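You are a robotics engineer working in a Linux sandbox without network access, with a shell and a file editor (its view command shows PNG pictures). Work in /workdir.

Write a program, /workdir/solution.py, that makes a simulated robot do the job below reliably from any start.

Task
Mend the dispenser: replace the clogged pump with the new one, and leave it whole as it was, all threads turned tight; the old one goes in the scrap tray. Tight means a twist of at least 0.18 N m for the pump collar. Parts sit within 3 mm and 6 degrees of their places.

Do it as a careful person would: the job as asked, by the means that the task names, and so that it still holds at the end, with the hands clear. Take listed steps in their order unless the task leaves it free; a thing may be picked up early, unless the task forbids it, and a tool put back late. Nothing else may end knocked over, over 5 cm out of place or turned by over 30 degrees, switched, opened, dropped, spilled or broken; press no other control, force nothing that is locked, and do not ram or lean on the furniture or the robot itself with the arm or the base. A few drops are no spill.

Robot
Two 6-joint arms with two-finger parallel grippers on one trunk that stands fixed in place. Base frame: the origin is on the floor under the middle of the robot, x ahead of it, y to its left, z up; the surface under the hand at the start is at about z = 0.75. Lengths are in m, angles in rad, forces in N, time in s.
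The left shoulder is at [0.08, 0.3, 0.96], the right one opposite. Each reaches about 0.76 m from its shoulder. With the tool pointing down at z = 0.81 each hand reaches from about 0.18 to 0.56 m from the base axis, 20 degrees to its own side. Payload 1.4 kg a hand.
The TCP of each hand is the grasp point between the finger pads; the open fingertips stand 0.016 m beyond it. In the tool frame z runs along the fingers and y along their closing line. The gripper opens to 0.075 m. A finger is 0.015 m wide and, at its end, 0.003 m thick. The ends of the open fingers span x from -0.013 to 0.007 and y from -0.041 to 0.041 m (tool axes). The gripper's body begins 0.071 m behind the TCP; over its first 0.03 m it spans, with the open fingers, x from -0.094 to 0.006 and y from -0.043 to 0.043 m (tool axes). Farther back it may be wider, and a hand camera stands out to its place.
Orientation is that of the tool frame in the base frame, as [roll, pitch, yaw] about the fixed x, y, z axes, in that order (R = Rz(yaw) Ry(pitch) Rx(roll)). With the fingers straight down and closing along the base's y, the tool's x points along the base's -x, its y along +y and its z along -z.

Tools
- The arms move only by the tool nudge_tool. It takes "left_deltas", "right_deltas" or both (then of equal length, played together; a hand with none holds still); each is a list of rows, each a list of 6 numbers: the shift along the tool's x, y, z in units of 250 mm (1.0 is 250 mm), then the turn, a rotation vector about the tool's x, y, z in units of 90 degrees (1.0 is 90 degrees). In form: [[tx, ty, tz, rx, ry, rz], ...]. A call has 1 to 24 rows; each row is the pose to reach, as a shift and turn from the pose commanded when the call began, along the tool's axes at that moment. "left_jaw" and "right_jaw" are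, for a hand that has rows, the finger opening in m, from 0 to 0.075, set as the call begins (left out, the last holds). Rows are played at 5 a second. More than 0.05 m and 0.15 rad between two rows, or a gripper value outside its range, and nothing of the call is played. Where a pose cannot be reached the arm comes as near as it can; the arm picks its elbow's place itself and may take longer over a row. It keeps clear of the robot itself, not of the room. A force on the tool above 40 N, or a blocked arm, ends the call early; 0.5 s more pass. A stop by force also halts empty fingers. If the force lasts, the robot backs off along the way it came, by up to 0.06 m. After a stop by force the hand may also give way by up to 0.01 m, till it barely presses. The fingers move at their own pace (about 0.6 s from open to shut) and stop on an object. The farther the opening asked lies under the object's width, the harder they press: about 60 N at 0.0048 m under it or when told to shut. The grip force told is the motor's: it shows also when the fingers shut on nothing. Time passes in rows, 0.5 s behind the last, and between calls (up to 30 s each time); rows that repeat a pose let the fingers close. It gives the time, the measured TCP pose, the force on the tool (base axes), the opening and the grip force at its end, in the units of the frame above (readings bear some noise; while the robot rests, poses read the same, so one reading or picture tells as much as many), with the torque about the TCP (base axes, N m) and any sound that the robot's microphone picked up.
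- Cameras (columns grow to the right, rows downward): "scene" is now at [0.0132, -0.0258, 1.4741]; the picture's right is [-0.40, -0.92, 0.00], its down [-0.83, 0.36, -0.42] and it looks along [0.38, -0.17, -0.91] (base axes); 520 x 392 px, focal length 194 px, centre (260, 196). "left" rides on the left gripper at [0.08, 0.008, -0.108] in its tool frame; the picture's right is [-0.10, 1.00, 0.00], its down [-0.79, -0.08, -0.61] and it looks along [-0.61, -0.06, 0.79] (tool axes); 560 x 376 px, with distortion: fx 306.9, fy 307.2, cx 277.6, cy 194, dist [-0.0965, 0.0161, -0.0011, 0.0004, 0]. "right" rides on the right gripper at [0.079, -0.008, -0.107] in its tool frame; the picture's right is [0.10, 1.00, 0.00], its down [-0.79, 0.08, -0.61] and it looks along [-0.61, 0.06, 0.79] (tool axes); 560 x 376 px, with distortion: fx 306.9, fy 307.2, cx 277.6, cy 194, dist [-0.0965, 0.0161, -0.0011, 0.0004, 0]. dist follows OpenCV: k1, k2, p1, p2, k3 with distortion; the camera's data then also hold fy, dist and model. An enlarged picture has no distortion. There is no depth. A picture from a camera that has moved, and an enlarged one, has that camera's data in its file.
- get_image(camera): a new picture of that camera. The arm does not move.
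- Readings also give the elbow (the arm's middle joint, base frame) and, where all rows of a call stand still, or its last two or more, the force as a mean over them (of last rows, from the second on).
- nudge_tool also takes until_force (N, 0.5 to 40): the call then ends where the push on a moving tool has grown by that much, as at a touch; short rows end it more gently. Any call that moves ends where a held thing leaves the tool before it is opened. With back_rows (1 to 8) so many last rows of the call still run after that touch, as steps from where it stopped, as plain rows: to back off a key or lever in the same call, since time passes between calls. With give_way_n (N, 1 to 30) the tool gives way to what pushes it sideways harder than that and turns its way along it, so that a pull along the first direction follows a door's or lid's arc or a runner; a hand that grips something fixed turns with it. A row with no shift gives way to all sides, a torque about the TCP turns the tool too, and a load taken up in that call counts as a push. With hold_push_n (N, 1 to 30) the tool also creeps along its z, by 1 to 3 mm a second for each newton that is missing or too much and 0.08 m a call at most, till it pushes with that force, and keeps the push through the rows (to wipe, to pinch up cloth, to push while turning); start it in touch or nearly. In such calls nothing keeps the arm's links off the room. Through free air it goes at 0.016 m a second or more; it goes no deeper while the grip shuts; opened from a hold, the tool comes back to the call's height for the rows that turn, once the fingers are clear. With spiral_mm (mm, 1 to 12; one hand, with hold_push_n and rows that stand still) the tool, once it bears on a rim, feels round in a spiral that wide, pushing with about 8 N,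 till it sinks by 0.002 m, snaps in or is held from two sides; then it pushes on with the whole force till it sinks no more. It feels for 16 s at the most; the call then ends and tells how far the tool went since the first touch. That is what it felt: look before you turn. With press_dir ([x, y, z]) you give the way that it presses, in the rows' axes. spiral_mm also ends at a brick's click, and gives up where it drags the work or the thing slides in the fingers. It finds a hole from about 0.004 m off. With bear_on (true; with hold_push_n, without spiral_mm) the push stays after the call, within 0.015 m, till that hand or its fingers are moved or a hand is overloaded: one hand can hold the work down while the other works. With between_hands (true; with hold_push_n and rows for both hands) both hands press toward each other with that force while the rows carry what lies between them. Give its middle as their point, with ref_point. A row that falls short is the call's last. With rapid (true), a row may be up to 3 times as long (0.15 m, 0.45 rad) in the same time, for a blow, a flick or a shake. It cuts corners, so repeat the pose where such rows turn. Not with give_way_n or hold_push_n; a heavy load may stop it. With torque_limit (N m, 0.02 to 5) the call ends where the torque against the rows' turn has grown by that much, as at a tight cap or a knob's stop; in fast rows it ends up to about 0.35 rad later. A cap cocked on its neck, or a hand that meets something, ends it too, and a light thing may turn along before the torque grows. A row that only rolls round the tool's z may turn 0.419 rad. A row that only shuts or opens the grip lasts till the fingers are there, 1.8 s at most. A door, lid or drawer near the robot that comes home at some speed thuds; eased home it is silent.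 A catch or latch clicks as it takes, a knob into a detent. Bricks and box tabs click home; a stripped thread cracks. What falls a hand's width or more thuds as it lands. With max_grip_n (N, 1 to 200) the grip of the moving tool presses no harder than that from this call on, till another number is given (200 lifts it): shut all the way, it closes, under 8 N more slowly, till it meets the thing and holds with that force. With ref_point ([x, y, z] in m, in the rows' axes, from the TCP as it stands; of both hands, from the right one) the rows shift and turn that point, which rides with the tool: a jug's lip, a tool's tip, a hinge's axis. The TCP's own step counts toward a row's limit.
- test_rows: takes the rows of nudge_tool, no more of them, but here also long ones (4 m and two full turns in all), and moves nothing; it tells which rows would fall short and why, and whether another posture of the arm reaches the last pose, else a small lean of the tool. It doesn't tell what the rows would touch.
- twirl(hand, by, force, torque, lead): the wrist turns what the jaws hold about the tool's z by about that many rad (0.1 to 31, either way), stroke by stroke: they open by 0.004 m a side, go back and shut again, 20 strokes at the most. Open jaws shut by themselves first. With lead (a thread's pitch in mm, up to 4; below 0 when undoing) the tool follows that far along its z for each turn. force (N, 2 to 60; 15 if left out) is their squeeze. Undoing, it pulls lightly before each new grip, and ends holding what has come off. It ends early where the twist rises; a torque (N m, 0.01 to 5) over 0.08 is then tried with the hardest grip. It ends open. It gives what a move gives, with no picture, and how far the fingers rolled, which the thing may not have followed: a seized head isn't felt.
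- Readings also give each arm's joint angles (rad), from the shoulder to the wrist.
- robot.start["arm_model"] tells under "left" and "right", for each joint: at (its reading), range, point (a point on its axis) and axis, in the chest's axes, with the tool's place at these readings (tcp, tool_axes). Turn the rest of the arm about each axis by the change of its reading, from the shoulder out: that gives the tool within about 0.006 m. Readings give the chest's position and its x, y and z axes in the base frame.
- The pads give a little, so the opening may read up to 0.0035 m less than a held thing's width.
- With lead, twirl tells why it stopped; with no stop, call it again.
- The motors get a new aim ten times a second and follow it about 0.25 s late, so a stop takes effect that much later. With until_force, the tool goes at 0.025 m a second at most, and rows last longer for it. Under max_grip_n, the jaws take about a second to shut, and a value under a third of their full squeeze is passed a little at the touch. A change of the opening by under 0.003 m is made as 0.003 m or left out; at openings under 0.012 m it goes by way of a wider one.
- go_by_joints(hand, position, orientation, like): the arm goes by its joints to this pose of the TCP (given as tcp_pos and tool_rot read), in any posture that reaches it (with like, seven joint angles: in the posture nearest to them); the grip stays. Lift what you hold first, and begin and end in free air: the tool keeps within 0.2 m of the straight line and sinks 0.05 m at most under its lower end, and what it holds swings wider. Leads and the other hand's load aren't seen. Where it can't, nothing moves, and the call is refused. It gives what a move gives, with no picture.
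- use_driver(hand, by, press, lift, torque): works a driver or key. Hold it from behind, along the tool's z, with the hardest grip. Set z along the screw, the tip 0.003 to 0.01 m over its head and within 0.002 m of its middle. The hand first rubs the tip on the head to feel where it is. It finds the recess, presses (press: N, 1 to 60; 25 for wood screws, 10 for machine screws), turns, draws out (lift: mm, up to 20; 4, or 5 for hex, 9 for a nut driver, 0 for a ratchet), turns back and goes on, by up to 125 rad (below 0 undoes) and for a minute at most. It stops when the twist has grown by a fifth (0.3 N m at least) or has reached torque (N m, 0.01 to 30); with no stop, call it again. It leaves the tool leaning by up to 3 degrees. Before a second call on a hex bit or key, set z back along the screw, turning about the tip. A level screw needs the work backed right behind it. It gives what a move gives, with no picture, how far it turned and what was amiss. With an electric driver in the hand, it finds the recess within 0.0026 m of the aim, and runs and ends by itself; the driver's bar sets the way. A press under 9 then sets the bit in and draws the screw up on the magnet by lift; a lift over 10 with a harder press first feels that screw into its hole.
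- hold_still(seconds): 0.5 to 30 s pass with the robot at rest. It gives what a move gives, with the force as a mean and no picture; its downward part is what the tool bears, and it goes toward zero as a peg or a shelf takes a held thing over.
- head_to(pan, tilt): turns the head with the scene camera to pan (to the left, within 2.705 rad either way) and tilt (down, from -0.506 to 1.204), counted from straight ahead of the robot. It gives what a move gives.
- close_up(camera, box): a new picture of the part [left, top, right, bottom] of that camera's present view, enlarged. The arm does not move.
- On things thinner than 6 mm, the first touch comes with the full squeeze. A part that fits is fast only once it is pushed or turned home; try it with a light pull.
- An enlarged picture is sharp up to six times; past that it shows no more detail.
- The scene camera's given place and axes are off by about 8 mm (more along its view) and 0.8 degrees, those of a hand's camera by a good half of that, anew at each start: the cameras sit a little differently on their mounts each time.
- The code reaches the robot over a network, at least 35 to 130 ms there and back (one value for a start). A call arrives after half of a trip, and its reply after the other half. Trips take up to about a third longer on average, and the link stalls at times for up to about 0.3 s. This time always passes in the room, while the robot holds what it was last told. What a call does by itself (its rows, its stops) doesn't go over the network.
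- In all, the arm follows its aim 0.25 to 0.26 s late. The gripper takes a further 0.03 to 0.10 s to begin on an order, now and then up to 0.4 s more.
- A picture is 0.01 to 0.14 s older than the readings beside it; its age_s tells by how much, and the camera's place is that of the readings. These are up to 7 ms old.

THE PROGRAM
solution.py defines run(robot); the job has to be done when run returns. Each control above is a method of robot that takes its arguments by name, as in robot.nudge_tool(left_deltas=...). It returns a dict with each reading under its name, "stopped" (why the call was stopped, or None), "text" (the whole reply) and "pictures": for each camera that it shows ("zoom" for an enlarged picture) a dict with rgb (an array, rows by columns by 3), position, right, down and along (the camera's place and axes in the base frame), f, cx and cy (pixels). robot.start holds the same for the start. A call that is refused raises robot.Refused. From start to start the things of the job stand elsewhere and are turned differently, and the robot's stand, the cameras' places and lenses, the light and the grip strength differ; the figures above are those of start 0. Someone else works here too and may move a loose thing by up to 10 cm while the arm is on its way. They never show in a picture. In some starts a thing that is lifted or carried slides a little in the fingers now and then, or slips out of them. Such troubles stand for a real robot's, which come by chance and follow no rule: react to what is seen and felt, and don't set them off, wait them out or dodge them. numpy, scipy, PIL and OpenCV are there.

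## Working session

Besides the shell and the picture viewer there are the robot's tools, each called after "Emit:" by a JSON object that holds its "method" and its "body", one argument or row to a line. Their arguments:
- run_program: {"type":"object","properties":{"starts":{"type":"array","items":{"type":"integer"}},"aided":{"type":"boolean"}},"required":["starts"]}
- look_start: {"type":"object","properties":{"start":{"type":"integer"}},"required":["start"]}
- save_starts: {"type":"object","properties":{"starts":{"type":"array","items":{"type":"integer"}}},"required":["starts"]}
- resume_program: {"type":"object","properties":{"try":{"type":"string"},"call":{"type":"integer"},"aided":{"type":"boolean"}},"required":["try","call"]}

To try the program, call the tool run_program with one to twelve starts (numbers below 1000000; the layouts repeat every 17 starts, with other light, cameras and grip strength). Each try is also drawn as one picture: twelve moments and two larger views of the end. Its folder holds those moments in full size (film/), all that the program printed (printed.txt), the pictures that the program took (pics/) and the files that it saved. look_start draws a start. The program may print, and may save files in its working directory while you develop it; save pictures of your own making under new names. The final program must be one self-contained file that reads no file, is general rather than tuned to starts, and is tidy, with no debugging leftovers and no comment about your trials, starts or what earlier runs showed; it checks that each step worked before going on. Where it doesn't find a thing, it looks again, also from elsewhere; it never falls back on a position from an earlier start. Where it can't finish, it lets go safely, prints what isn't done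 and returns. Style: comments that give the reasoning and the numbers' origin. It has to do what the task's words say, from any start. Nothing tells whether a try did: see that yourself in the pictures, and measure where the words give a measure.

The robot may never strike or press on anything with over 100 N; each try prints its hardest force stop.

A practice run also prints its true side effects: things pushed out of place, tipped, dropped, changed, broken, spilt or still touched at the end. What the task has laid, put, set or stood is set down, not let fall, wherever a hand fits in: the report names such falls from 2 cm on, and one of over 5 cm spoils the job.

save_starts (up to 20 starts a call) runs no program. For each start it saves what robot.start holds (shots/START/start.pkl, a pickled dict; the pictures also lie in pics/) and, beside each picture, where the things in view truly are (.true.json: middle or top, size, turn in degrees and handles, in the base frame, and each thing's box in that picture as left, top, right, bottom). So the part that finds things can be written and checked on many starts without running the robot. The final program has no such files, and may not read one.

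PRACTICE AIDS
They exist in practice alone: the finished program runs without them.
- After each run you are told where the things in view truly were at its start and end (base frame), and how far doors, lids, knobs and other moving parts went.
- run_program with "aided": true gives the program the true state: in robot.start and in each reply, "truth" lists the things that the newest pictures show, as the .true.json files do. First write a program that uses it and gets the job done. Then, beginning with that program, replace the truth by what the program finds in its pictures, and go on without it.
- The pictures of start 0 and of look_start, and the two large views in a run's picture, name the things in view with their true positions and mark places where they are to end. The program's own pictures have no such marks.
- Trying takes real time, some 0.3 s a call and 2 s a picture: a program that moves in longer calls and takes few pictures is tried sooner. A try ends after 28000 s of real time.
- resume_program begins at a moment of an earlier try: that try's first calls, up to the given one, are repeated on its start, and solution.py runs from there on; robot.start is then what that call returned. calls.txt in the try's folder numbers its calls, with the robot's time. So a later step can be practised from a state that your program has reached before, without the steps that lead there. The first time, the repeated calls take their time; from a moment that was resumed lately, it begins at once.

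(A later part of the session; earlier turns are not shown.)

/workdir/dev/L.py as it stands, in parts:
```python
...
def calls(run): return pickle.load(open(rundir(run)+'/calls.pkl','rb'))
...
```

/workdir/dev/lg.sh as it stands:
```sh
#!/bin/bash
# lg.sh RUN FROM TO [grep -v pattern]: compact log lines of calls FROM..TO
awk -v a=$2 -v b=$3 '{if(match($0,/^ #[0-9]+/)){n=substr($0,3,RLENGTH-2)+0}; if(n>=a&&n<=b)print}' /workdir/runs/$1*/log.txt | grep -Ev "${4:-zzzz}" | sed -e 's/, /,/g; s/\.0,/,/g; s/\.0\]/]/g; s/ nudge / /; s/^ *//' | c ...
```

```bash
cd /workdir && dev/lg.sh 014 220 310 "hold_" | sed 's/ Mz [-0-9.]*//' | cut -c1-175 | grep -vE "^(File|Trace|if|g\.|~|\^|try|<run)" | sed -n '1,8p;22,100p'
```

```text
#220 t245 l 1x[-2,1,-1.5,-0,-0.4,-0.1]  p [347.9,65.2,877.6] F [-1.3,1.1,-0.8] w 47.9 g 0 
#221 t246 l 1x[0,0,0,0,0,0] {'max_grip_n': 30,'left_jaw': 0.0} p [348.9,67,877.6] F [-4.5,3.4,0.1] w 36.9 g 29 
#222 t249 l 12x[2.8,-1.1,2.2,0.6,0.2,-89.9]  p [347.8,68.4,877] F [2.2,0.2,1.1] w 36.9 g 29 
#223 t250 l 1x[-1.7,0.4,-14.5,0.5,-0.3,0.3]  p [348.2,66.6,890.8] F [2.6,-1.4,-0.4] w 36.9 g 29 
= collar est [348,65.9,857] yaw -145 tilt 0.1 TRUE(#224) [0.341,0.069,0.891] z [0.88,0.902] yaw -60.0 tilt 1
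#225 look left x2.2 z2 8 collar 0.87/91
#226 t252 l 5x[-0.9,3.2,-47.5,-0.7,0.7,-0.6]  p [347,65.5,937.3] F [-0.3,0.7,-0.9] w 36.9 g 29 
#227 look left x2.1 z2 0 collar 0.90/86
#238 look left x3.0 z2 0 collar 0.43/138
#239 t263 l 5x[9.5,4.9,-138,0.1,0,0]  p [275.3,391.6,964.8] F [-1.5,-2.1,-2.1] w 49.8 g 0 
#240 t265 l 4x[31.9,-103.4,5.7,2.7,-16.9,20.7]  p [280.6,280.4,963.4] F [-1.2,1.2,-1.2] w 49.8 g 0 
OLD
#241 t266 r 2x[-49,11.9,4.8,-1.6,-9.1,4.7]  p [329.2,54.8,825.8] F [-0.2,-1,2.8] w 57.4 g 35 
#242 t267 r 1x[0,0,0,0,0,0] {'right_jaw': 0.075} p [330.2,53.8,824.6] F [-0.1,-0.2,0.6] w 74.9 g 0 
#243 t268 r 2x[1.6,-1.2,-59.2,0.1,-0.7,0.1]  p [283.2,19.4,832.1] F [1.2,1,-1.4] w 74.9 g 0 
#244 look right x1.3 z2 2 bottle 0.58/188 old pump 0.88/40
#245 t269 r 3x[-59.4,4.9,7.1,-0.7,-10.7,0.3] {'right_jaw': 0.03} p [288.4,21.4,849.9] F [0.5,0,-3.1] w 46.4 g 0 right hand out of reach,approached as far as the arm can: row 2
#246 look right x1.5 z2 2 bottle 0.82/194 old pump 0.85/46
#247 t270 r 2x[-39.1,2.5,35,-0.3,-8.5,0.1]  p [297.3,29.7,861.8] F [1.4,0.7,3.2] w 29.6 g 0 right hand out of reach,approached as far as the arm can: row 1 (row 1: joint 4 at 
#248 t271 r 2x[-24,1.1,25.1,-0.5,-6.1,0]  p [302.8,33.9,868.3] F [0.2,-0.8,2.6] w 29.6 g 0 right hand out of reach,approached as far as the arm can: row 1 (row 1: joint 4 at i
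#249 t272 r 1x[-16.5,0.6,19.3,-0.5,-4.9,0.2]  p [309.2,37.6,873.4] F [-0.5,0,1.2] w 29.6 g 0 right hand out of reach,approached as far as the arm can: row 1 (row 1: joint 4 at
#250 t273 r 1x[-12.2,1.2,12,-0.6,-3.9,0.4]  p [314.4,43.2,880.5] F [0.1,-0.2,-1] w 29.6 g 0 right hand out of reach,approached as far as the arm can: row 1 (row 1: joint 4 at 
#251 look right x1.4 z2 1 bottle 0.83/175 old pump 0.55/58
#253 t275 r 4x[7.2,-3.3,38.9,-0.4,-2.6,0]  p [339.6,60.8,879.4] F [-0.4,-1,0.9] w 29.6 g 0 right hand out of reach,approached as far as the arm can: row 4 (row 4: joint 4 at i
#254 t275 r 1x[-5.2,-1.2,11.9,-0.6,-0.6,-0.1]  p [349.6,66.2,884.5] F [-0.4,-1.2,1.3] w 29.6 g 0 
#255 t276 r 1x[-5.2,0.5,-0.5,0.1,0.1,-0.4]  p [348.5,66.7,885] F [1,1.6,-3.7] w 29.6 g 0 
#256 t277 r 1x[-4.6,-0.6,-0.1,0.2,-0.3,-0.2]  p [349.2,66.8,891.4] F [0.2,1,-3.9] w 29.6 g 0 
#257 t278 r 1x[0.9,-0.6,-3.5,0.3,-0.1,0.1]  p [347.5,63.3,889.6] F [1.2,1.4,-0.2] w 29.6 g 0 
#258 look right x1.1 z2 3 bottle 0.75/133 old pump 0.72/58
#259 t281 r 1x[0,0,0,0,0,0] {'max_grip_n': 15,'right_jaw': 0.0} p [348.7,63.3,891.8] F [-0.2,-0.2,-0.4] w 7.2 g 22 
#260 t282 r 3x[-26.6,3.3,13.3,-0.3,0.1,-0.6]  p [357.1,71.3,910.3] F [-1.3,-1.1,-1.4] w 7.2 g 22 
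= old pump est [354.1,68.8,789.6] yaw -145 tilt 1.7 TRUE(#261) [0.349,0.077,0.857] z [0.788,0.926] yaw -143.0 tilt 3
= bottle est [346.9,64.9,750] yaw -145 tilt 0.1 TRUE(#261) [0.345,0.074,0.812] z [0.75,0.874] yaw -144.0 tilt 3
#262 t284 r 5x[-42.1,2.2,8,0.1,-1.5,0.1]  p [362.9,76.9,949.9] F [-1.1,0,-2.5] w 7.2 g 22 
= old pump est [362.2,75.4,829.2] yaw -145 tilt 0.7 TRUE(#263) [0.355,0.083,0.896] z [0.828,0.965] yaw -143.0 tilt 2
= bottle est [346.9,64.9,750] yaw -145 tilt 0.1 TRUE(#263) [0.348,0.077,0.811] z [0.75,0.872] yaw -144.0 tilt 1
#264 t285 r 4x[-37,1,-2.4,0.3,-0.4,0.4]  p [362.1,76.2,990.6] F [1.2,0.6,-2.5] w 7.2 g 22 
= old pump est [362.4,76.9,869.8] yaw -145 tilt 0.5 TRUE(#265) [0.355,0.082,0.936] z [0.868,1.005] yaw -143.0 tilt 1
= bottle est [346.9,64.9,750] yaw -145 tilt 0.1 TRUE(#265) [0.348,0.077,0.81] z [0.75,0.871] yaw -144.0 tilt 0
#266 t286 r 3x[-27.1,1,-6.2,0.1,0.6,-0.1]  p [358.5,72.3,1020.2] F [0,1.6,-3] w 7.2 g 23 
= old pump est [358.8,73.1,899.4] yaw -146 tilt 0.5 TRUE(#267) [0.351,0.078,0.965] z [0.897,1.034] yaw -144.0 tilt 1
= bottle est [346.9,64.9,750] yaw -145 tilt 0.1 TRUE(#267) [0.348,0.077,0.81] z [0.75,0.871] yaw -144.0 tilt 0
#269 t288 r 6x[-54,-108.7,-91.8,-0.2,0.2,-0.5]  p [344.3,-68.1,1074.9] F [1.4,2.6,-0.5] w 7.2 g 22 
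#270 t292 r 16x[79.9,-321.9,-226.3,100.8,62.3,33.6]  p [334.9,-454.2,984.4] F [-3.9,0.7,-2.4] w 7.2 g 22 
#271 look right x1.3 z2 6 scrap 0.81/36
#272 t294 r 7x[88.6,59.3,163.3,-18,29.7,15.3]  p [324.6,-467,790.8] F [-1,1.3,0.4] w 7.2 g 22 
#273 look right x1.2 z2 6 scrap 0.75/56
#274 t296 r 3x[24.3,70.6,42.1,-0.8,8.1,-10]  p [375.8,-424,766.2] F [-6,-1.3,10.6] w 7.2 g 22 
#275 t297 r 1x[2.1,26.6,-8.3,-1.1,-4.8,-5.1]  p [379,-420.3,766.5] F [-5.6,-2.5,9.3] w 7.2 g 21 
#276 t298 r 1x[-2.2,22.2,-9.8,-5.6,-3.4,0.9]  p [406.1,-404.5,767.1] F [0.3,-1.2,2.8] w 7.2 g 22 
#277 t298 r 1x[-1.5,-4.3,-23.8,1.7,-0.4,2.4]  p [414.2,-406.4,782.7] F [0.6,-1,-0.4] w 7.2 g 21 
#278 t300 r 7x[2.7,-25.9,-0.2,3.1,2.4,1.1]  p [398.9,-415.1,783.6] F [0.8,-0.6,-0.1] w 7.2 g 21 
= old pump est [341.3,-309,783.5] yaw -167 tilt 89.7 TRUE(#279) [0.376,-0.365,0.795] z [0.769,0.822] yaw -106.0 tilt 99
#280 t301 r 1x[0,0,0,0,0,0] {'right_jaw': 0.03} p [397.5,-414.5,783] F [0.2,-0.7,-0.1] w 30.0 g 0 
#281 t303 r 6x[-2.9,-90.4,-138.9,27.9,-3.5,-0.4]  p [318.3,-460.5,920] F [-1.2,1.3,-1.5] w 30.0 g 0 
= old pump est [339.9,-308.3,783.4] yaw -148 tilt 90.0 TRUE(#282) [0.349,-0.349,0.76] z [0.737,0.783] yaw -158.0 tilt 84
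#283 t306 r 17x[441.2,143.6,49.9,-82.1,-38.9,-95.1] {'right_jaw': 0.075} p [232.6,-145.7,823.1] F [0.9,0.3,1] w 74.9 g 0 right hand out of reach,approached as far as the arm c
#284 look right x1.6 z2 0 bottle 0.19/57
#285 t308 r 7x[-57.4,53.6,151.5,-1.1,-30.3,-38.5]  p [232.6,-145.8,823.1] F [-0.4,0,0.6] w 74.9 g 0 right hand out of reach,approached as far as the arm can: row 1 (row 1: the
#286 look right x2.3 z2 0 bottle 0.18/82
NEW
#287 t309 l 5x[-117.3,11,53.1,0.2,-14.8,0.5] {'left_jaw': 0.03} p [396.9,290.9,936.7] F [-3.2,-1,-0.6] w 30.0 g 0 
#288 look left x1.6 z2 1 spares 0.73/136 new pump 0.86/107
#289 look left x1.9 z2 0 spares 0.70/158 new pump 0.85/124
#290 t311 l 2x[-26.9,-2.9,35.1,0.5,-0.3,0.3]  p [438.7,292.1,918.9] F [-4.1,-0.1,-0.7] w 30.0 g 0 
#291 look left x1.9 z2 1 spares 0.60/143 new pump 0.82/161
#293 t313 l 4x[6.2,-2.4,38.7,0.1,-0,-0.4]  p [453.4,289.9,884.2] F [0.1,0.1,0.7] w 30.0 g 0 
#294 t314 l 1x[3,0.3,1,-0.3,0.5,0.1]  p [451.7,290.3,882.1] F [-1.9,0.7,0.2] w 30.0 g 0 
#295 look left x1.3 z2 5 spares 0.74/144 new pump 0.84/134
#296 t316 l 1x[0,0,0,0,0,0] {'max_grip_n': 15,'left_jaw': 0.0} p [451.3,291.7,878.9] F [0,-0.3,-0.3] w 12.9 g 15 
#297 t318 l 6x[-22.9,0.7,-44.6,0,0,0]  p [449.4,290.9,925.1] F [-1.1,0.1,-3] w 12.9 g 15 
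#298 t320 l 8x[-34.4,1,-66.8,0.1,0,0]  p [451,290.8,1001.1] F [-3.3,0.9,-2.6] w 12.9 g 15 
#299 look left x1.3 z2 0 new pump 0.81/182
= new pump est [450.3,291.2,880.5] yaw -67 tilt 0.2 TRUE(#299) [0.45,0.293,0.948] z [0.88,1.016] yaw -67.0 tilt 1
#300 t322 l 9x[88.5,-221.9,-52.5,17.2,-0.4,33.6]  p [344.1,72.5,1008.3] F [-2.9,2.8,-2.3] w 12.9 g 14 
#301 t323 l 1x[0.6,-0.4,8,0,0.2,-0.1]  p [346.1,70.4,1003.3] F [0.3,-0.2,1.3] w 12.9 g 15 
#302 t324 l 1x[0.8,0,2.2,-0.1,0.3,-0.1]  p [346.7,70.1,999.4] F [-0.7,1.3,0.6] w 12.9 g 14 
#303 look left x1.3 z2 0 new pump 0.83/184 bottle 0.26/50
#305 t325 l 1x[0.3,-0.1,-1.5,0.1,-0.4,0.2]  p [346.8,70.1,999.4] F [1.2,0.3,0.2] w 12.9 g 15 
= new pump est [345.6,71.2,878.5] yaw -105 tilt 0.4 TRUE(#305) [0.344,0.066,0.944] z [0.876,1.012] yaw -104.0 tilt 1
= bottle est [345.8,70.7,750] yaw -145 tilt 0.1 TRUE(#305) [0.348,0.077,0.81] z [0.75,0.871] yaw -144.0 tilt 0
#306 t327 l 7x[31.7,-0.7,60.8,0.2,-0.4,0.2]  p [377.5,43.6,971.9] F [1.6,-0.5,2.4] w 12.9 g 16 
#307 look right x1.4 z2 0 new pump 0.00/0 bottle 0.02/48
#308 t328 l 2x[56.1,1.5,16.3,-0.1,12.3,0.1]  p [346.6,69.5,929.3] F [-1.5,0.3,0.3] w 12.9 g 15 stops so far: 1,the hardest at 40 N | stopped in row 2 (left hand): the force on
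```

```bash
cd /workdir/dev && python3 - <<'E'
from L import *
C=calls('014'); print([(i+1,c[1]['camera'][0]) for i,c in enumerate(C) if c[0] in('get_image','close_up') and i>220])
E
```

```text
[(224, 'r'), (225, 'l'), (227, 'l'), (228, 'l'), (229, 'r'), (232, 'l'), (234, 'l'), (236, 'l'), (238, 'l'), (244, 'r'), (246, 'r'), (251, 'r'), (252, 'r'), (258, 'r'), (261, 'r'), (263, 'r'), (265, 'r'), (267, 'r'), (268, 'l'), (271, 'r'), (273, 'r'), (279, 'r'), (282, 'r'), (284, 'r'), (286, 'r'), (288, 'l'), (289, 'l'), (291, 'l'), (292, 'l'), (295, 'l'), (299, 'l'), (303, 'l'), (304, 'r'), (307, 'r')]
```

```bash
cd /workdir && ls -la . src dev runs && wc -l src/* dev/*.py
```

```text
.:
total 2636
drwxr-xr-x  8 agent agent    4096 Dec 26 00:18 .
drwxr-xr-x 22 root  root     4096 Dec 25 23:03 ..
-rwxr-xr-x  1 agent agent     371 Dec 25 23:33 build.sh
drwxr-xr-x  2 agent agent    4096 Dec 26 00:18 dev
-rw-r--r--  1 agent agent 2600883 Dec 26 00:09 m.png
-rw-r--r--  1 agent agent     667 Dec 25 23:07 mont.py
drwxr-xr-x  2 agent agent    4096 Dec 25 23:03 pics
drwxr-xr-x 16 agent agent    4096 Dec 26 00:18 runs
drwxr-xr-x 19 agent agent    4096 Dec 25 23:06 shots
-rw-r--r--  1 agent agent   51287 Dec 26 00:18 solution.py
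drwxr-xr-x  2 agent agent    4096 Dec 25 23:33 src
drwxr-xr-x  3 agent agent    4096 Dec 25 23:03 start0

dev:
total 332
drwxr-xr-x 2 agent agent  4096 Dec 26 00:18 .
drwxr-xr-x 8 agent agent  4096 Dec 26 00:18 ..
-rw-r--r-- 1 agent agent 75738 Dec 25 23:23 006_start1.pkl
-rw-r--r-- 1 agent agent 74968 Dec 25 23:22 006_start6.pkl
-rw-r--r-- 1 agent agent  1438 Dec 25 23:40 L.py
-rw-r--r-- 1 agent agent   873 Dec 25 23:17 X.pkl
-rw-r--r-- 1 agent agent  1870 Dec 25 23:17 a1.py
-rw-r--r-- 1 agent agent   584 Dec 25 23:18 a2.py
-rw-r--r-- 1 agent agent  1921 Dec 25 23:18 a3.py
-rw-r--r-- 1 agent agent  2009 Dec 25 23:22 a4.py
-rw-r--r-- 1 agent agent  1510 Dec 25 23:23 a5.py
-rw-r--r-- 1 agent agent  1321 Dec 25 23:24 a6.py
-rw-r--r-- 1 agent agent   934 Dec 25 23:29 b1.py
-rw-r--r-- 1 agent agent  3416 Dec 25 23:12 base.py
-rw-r--r-- 1 agent agent  4122 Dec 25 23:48 dbg.py
-rw-r--r-- 1 agent agent  1117 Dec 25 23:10 e1.py
-rw-r--r-- 1 agent agent  1161 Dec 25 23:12 e2.py
-rw-r--r-- 1 agent agent  1228 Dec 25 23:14 e3.py
-rw-r--r-- 1 agent agent  1136 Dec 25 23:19 e4.py
-rw-r--r-- 1 agent agent  6165 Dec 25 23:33 e5.py
-rw-r--r-- 1 agent agent  6285 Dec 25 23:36 e6.py
-rw-r--r-- 1 agent agent  1244 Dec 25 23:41 e7.py
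-rw-r--r-- 1 agent agent   563 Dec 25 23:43 e9.py
-rw-r--r-- 1 agent agent 12391 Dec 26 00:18 ex.py
-rw-r--r-- 1 agent agent   924 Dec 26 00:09 h1.py
-rw-r--r-- 1 agent agent   990 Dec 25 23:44 k1.py
-rw-r--r-- 1 agent agent   736 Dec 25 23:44 k2.py
-rw-r--r-- 1 agent agent  1673 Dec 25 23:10 kin.py
-rwxr-xr-x 1 agent agent   318 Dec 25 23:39 lg.sh
-rw-r--r-- 1 agent agent   242 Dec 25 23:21 lib.py
-rw-r--r-- 1 agent agent   699 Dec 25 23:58 map1.py
-rw-r--r-- 1 agent agent  1583 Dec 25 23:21 models.py
-rw-r--r-- 1 agent agent  3106 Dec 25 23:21 o6.txt
-rw-r--r-- 1 agent agent  2272 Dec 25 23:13 ov.py
-rw-r--r-- 1 agent agent   621 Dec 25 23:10 reach.py
-rw-r--r-- 1 agent agent   564 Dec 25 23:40 show.py
-rw-r--r-- 1 agent agent 12365 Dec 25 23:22 vis.py
-rw-r--r-- 1 agent agent   188 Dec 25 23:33 wrap.py

runs:
total 64
drwxr-xr-x 16 agent agent 4096 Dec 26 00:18 .
drwxr-xr-x  8 agent agent 4096 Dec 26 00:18 ..
drwxr-xr-x  4 agent agent 4096 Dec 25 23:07 002_start1
drwxr-xr-x  4 agent agent 4096 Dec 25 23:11 003_start1
drwxr-xr-x  4 agent agent 4096 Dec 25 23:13 004_start1
drwxr-xr-x  4 agent agent 4096 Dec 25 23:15 005_start1
drwxr-xr-x  4 agent agent 4096 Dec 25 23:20 006_start1
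drwxr-xr-x  4 agent agent 4096 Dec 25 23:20 006_start6
drwxr-xr-x  4 agent agent 4096 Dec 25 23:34 007_start6
drwxr-xr-x  4 agent agent 4096 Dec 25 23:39 008_start6
drwxr-xr-x  4 agent agent 4096 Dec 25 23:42 009_start6
drwxr-xr-x  4 agent agent 4096 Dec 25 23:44 010_start6
drwxr-xr-x  4 agent agent 4096 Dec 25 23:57 011_start6
drwxr-xr-x  4 agent agent 4096 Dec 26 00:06 012_start6
drwxr-xr-x  4 agent agent 4096 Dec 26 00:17 013_start6
drwxr-xr-x  4 agent agent 4096 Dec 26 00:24 014_start6

src:
total 56
drwxr-xr-x 2 agent agent  4096 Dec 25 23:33 .
drwxr-xr-x 8 agent agent  4096 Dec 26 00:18 ..
-rw-r--r-- 1 agent agent  3867 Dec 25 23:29 10_geometry.py
-rw-r--r-- 1 agent agent  4531 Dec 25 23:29 20_shapes.py
-rw-r--r-- 1 agent agent 13170 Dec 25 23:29 30_vision.py
-rw-r--r-- 1 agent agent  8871 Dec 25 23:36 40_world.py
-rw-r--r-- 1 agent agent  4147 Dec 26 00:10 50_rig.py
   137 src/10_geometry.py
    93 src/20_shapes.py
   242 src/30_vision.py
   188 src/40_world.py
    80 src/50_rig.py
    25 dev/L.py
    38 dev/a1.py
     8 dev/a2.py
    35 dev/a3.py
    29 dev/a4.py
    23 dev/a5.py
    18 dev/a6.py
    15 dev/b1.py
    63 dev/base.py
    63 dev/dbg.py
    23 dev/e1.py
    21 dev/e2.py
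    23 dev/e3.py
    18 dev/e4.py
    70 dev/e5.py
    74 dev/e6.py
    20 dev/e7.py
    10 dev/e9.py
   142 dev/ex.py
    16 dev/h1.py
    18 dev/k1.py
    11 dev/k2.py
    38 dev/kin.py
     4 dev/lib.py
    12 dev/map1.py
    25 dev/models.py
    36 dev/ov.py
    15 dev/reach.py
    10 dev/show.py
   201 dev/vis.py
     6 dev/wrap.py
  1850 total
```

```bash
cd /workdir && cat src/10_geometry.py src/20_shapes.py
```

```text
import cv2
import numpy as np
from scipy.spatial import ConvexHull
from scipy.spatial.transform import Rotation

MM = 0.001
DEG = np.pi / 180
UP = np.array([0.0, 0.0, 1.0])
TABLE_Z = 0.75
HANDS = ("left", "right")


class Trouble(Exception):
    """A step did not work and could not be made to."""


# ---------------------------------------------------------------- geometry

def rotation(vector):
    return cv2.Rodrigues(np.asarray(vector, float))[0]


def rotation_vector(R):
    return Rotation.from_matrix(R).as_rotvec()


def frame(R=np.eye(3), p=(0, 0, 0)):
    T = np.eye(4)
    T[:3, :3], T[:3, 3] = R, p
    return T


def shift(x=0.0, y=0.0, z=0.0):
    return frame(p=(x, y, z))


def spin(angle):
    return frame(rotation(angle * UP))


def twist(x):
    """The frame shifted by x[:3] and turned by the rotation vector x[3:]."""
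    return frame(rotation(x[3:6]), x[:3])


def untwist(T):
    return np.r_[T[:3, 3], rotation_vector(T[:3, :3])]


def inv(T):
    return frame(T[:3, :3].T, -T[:3, :3].T @ T[:3, 3])


def apply(T, points):
    return np.asarray(points) @ T[:3, :3].T + T[:3, 3]


def norm(v):
    return np.linalg.norm(v, axis=-1)


def wrap(angle, period=2 * np.pi):
    return (angle + period / 2) % period - period / 2


def square_up(M):
    """The rotation nearest to axes that were told with few digits."""
    u, _, vt = np.linalg.svd(M)
    return u @ vt


def toward(angle):
    return np.array([np.cos(angle), np.sin(angle), 0.0])


def bearing(v):
    return np.arctan2(v[1], v[0])


def yaw_of(T):
    return bearing(T[:3, 0])


def tilt_of(T):
    return np.arccos(np.clip(T[2, 2], -1, 1))


def standing(xy, yaw=0.0, z=TABLE_Z):
    return frame(rotation(yaw * UP), (xy[0], xy[1], z))


def tool(position, heading, lean=0.0):
    """Fingers down, their tips then swung by `lean` toward `heading`.

    They close across the heading, and the camera is behind them."""
    R = rotation(heading * UP) @ rotation([0, -lean, 0]) @ np.diag([-1.0, 1.0, -1.0])
    return frame(R, position)


class Chain:
    """One arm's six joints, from the model in robot.start."""

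    JOINTS = [0, 1, 3, 4, 5, 6]  # the third of the seven that are told is fixed

    def __init__(self, model, chest):
        pick = lambda key: np.array(model[key], float)[self.JOINTS]
        self.zero, self.limits = pick("at"), pick("range")
        self.points = pick("point") + chest
        self.axes = pick("axis") / norm(pick("axis"))[:, None]
        self.tcp = frame(square_up(np.array(model["tool_axes"]).T), np.array(model["tcp"]) + chest)
        self.base = self.points[0]

    def forward(self, q):
        """Tool frame, joint places and the Jacobian about the TCP."""
        T, points, axes = np.eye(4), [], []
        for point, axis, turn in zip(self.points, self.axes, q - self.zero):
            points.append(apply(T, point))
            axes.append(T[:3, :3] @ axis)
            R = rotation(axis * turn)
            T = T @ frame(R, point - R @ point)
        T, points, axes = T @ self.tcp, np.array(points), np.array(axes)
        return T, points, np.vstack([np.cross(axes, T[:3, 3] - points).T, axes.T])

    def solve(self, goal, q=None):
        """Joint angles for a tool frame, and by how much (m) they miss it."""
        q = np.array(self.zero if q is None else q)
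        lever = np.repeat([1, 0.2], 3)  # turns count at about the hand's length
        for _ in range(40):
            T, _, J = self.forward(q)
            miss = lever * np.r_[goal[:3, 3] - T[:3, 3], rotation_vector(goal[:3, :3] @ T[:3, :3].T)]
            J = lever[:, None] * J
            step = np.linalg.solve(J.T @ J + 1e-4 * np.eye(6), J.T @ miss)
            last, q = q, np.clip(q + step * min(1, 0.4 / (np.abs(step).max() + 1e-9)), *self.limits.T)
            if np.abs(q - last).max() < 5e-4:
                break
        return q, norm(miss)


# ------------------------------------------------------------------ shapes
# Every thing is a few convex solids. Sizes are in mm, measured in enlarged
# pictures; z runs up from each thing's own foot.

class Solid:
    """The convex hull of some rings of points.

    colour: what its inside looks like (see likeness); creases: rings that show
    as an edge also within the outline; clear: it hides nothing; weight: how
    far its edges are trusted (0: it only hides others)."""

    def __init__(self, rings, colour=None, creases=(), clear=False, weight=1.0):
        self.points = np.concatenate(rings)
        self.colour, self.clear, self.weight = colour, clear, weight
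        ends = np.cumsum([0] + [len(r) for r in rings])
        self.loops = [np.arange(ends[k], ends[k + 1]) for k in creases]
        faces = ConvexHull(self.points).equations
        self.faces = faces[np.unique(faces.round(4), axis=0, return_index=True)[1]]
        self.middle = self.points.mean(0)
        self.radius = norm(self.points - self.middle).max()

    def hides(self, eye, points, margin):
        """Which points it hides from the eye, when shrunk by the margin."""
        rays = points - eye
        near = norm(np.cross(rays, self.middle - eye)) < (self.radius + abs(margin)) * norm(rays)
        slope = rays[near] @ self.faces[:, :3].T
        with np.errstate(divide="ignore", invalid="ignore"):
            t = -(self.faces[:, :3] @ eye + self.faces[:, 3] + margin) / slope
        enter = np.where(slope < 0, t, 0).max(1, initial=0)
        near[near] = enter < np.where(slope > 0, t, 1).min(1, initial=1)
        return near


def ring(z, half_x, half_y, radius, n=8):
    """A level rectangle with rounded corners, or a circle."""
    if radius >= half_x:
        angle = (np.arange(4 * n) + 0.5) * np.pi / 2 / n
    else:
        angle = (np.linspace(0, np.pi / 2, n) + np.arange(4)[:, None] * np.pi / 2).ravel()
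    x = np.repeat([1, -1, -1, 1], n) * (half_x - radius) + radius * np.cos(angle)
    y = np.repeat([1, 1, -1, -1], n) * (half_y - radius) + radius * np.sin(angle)
    return np.c_[x, y, np.full(4 * n, z)] * MM


def lathe(*profile, **looks):
    """A round solid from (z, radius) pairs."""
    return Solid([ring(z, r, r, r, 10) for z, r in profile], **looks)


def slab(*profile, **looks):
    """A solid from (z, half x, half y, corner radius) sections."""
    return Solid([ring(*section) for section in profile], **looks)


def box(xs, ys, zs, **looks):
    corners = [(xs[0], ys[0]), (xs[1], ys[0]), (xs[1], ys[1]), (xs[0], ys[1])]
    return Solid([np.array([(x, y, z) for x, y in corners]) * MM for z in zs], **looks)


def finger(side):
    """A finger in the tool frame at zero opening: (z, inner y, outer y, back x)."""
    sections = ((16, 0, 3.05, -4.8), (-9.9, 0.58, 7.6, -27.5), (-48, 1.73, 23.5, -54), (-63, 2, 25, -80))
    rings = [np.array([(6, y0, z), (6, y1, z), (x, min(y1, y0 + 3), z), (x, y0, z)]) * [MM, side * MM, MM]
             for z, y0, y1, x in sections]
    return [Solid(rings[k:k + 2], "black") for k in range(3)]


def pump(colour):
    return [lathe((0, 2.5), (78, 2.5), colour=colour), lathe((72, 8.2), (100, 8.2), colour=colour),
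            lathe((100, 13.5), (103, 13.5), colour=colour, creases=[1]), lathe((103, 6.7), (116, 6.7), colour=colour),
            lathe((116, 4.3), (136, 4.1), colour=colour)]


FINGERS = {side: finger(side) for side in (-1, 1)}
PALM = [box((-94, 6), (-75, 75), (-100, -63)), box((-80, -8), (-36, 36), (-190, -100)),
        box((55, 115), (-35, 35), (-145, -113))]
SHAPES = {
    "bottle": [slab((0, 27, 27, 7.3), (2, 29, 29, 9.3), (91.8, 29, 29, 9.3), (95, 27.2, 27.2, 27.2), colour="teal"),
               box((-21.6, 21.6), (-29.3, -29.2), (23.4, 69.1)),
               lathe((95, 23.9), (102, 23.9), weight=0.3), lathe((102, 14), (121, 14), weight=0.3)],
    "cover": [lathe((0, 27), (78, 27), clear=True, creases=[1], weight=0.5)],
    "head": [lathe((0, 11), (22, 11)), box((-3.5, 3.5), (-19, -10), (13, 20))],
    "collar": [lathe((0, 19.3), (21, 19.3), weight=0.5)],
    "old pump": pump(None),
    "new pump": pump(None),
    "spares": [slab((0, 51.4, 51.4, 8), (14.5, 55, 55, 10), colour="green"),
               box((-20, 20), (-20, 20), (3, 86), weight=0.3)],
    "scrap": [slab((0, 91.7, 56.7, 8), (17, 95, 60, 10), (18, 94.5, 59.5, 10), colour="red")],
}
# Height of each part's foot over the bottle's foot in the whole dispenser.
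SEAT = {"old pump": 0.021, "new pump": 0.021, "collar": 0.107, "head": 0.143, "cover": 0.095}
```

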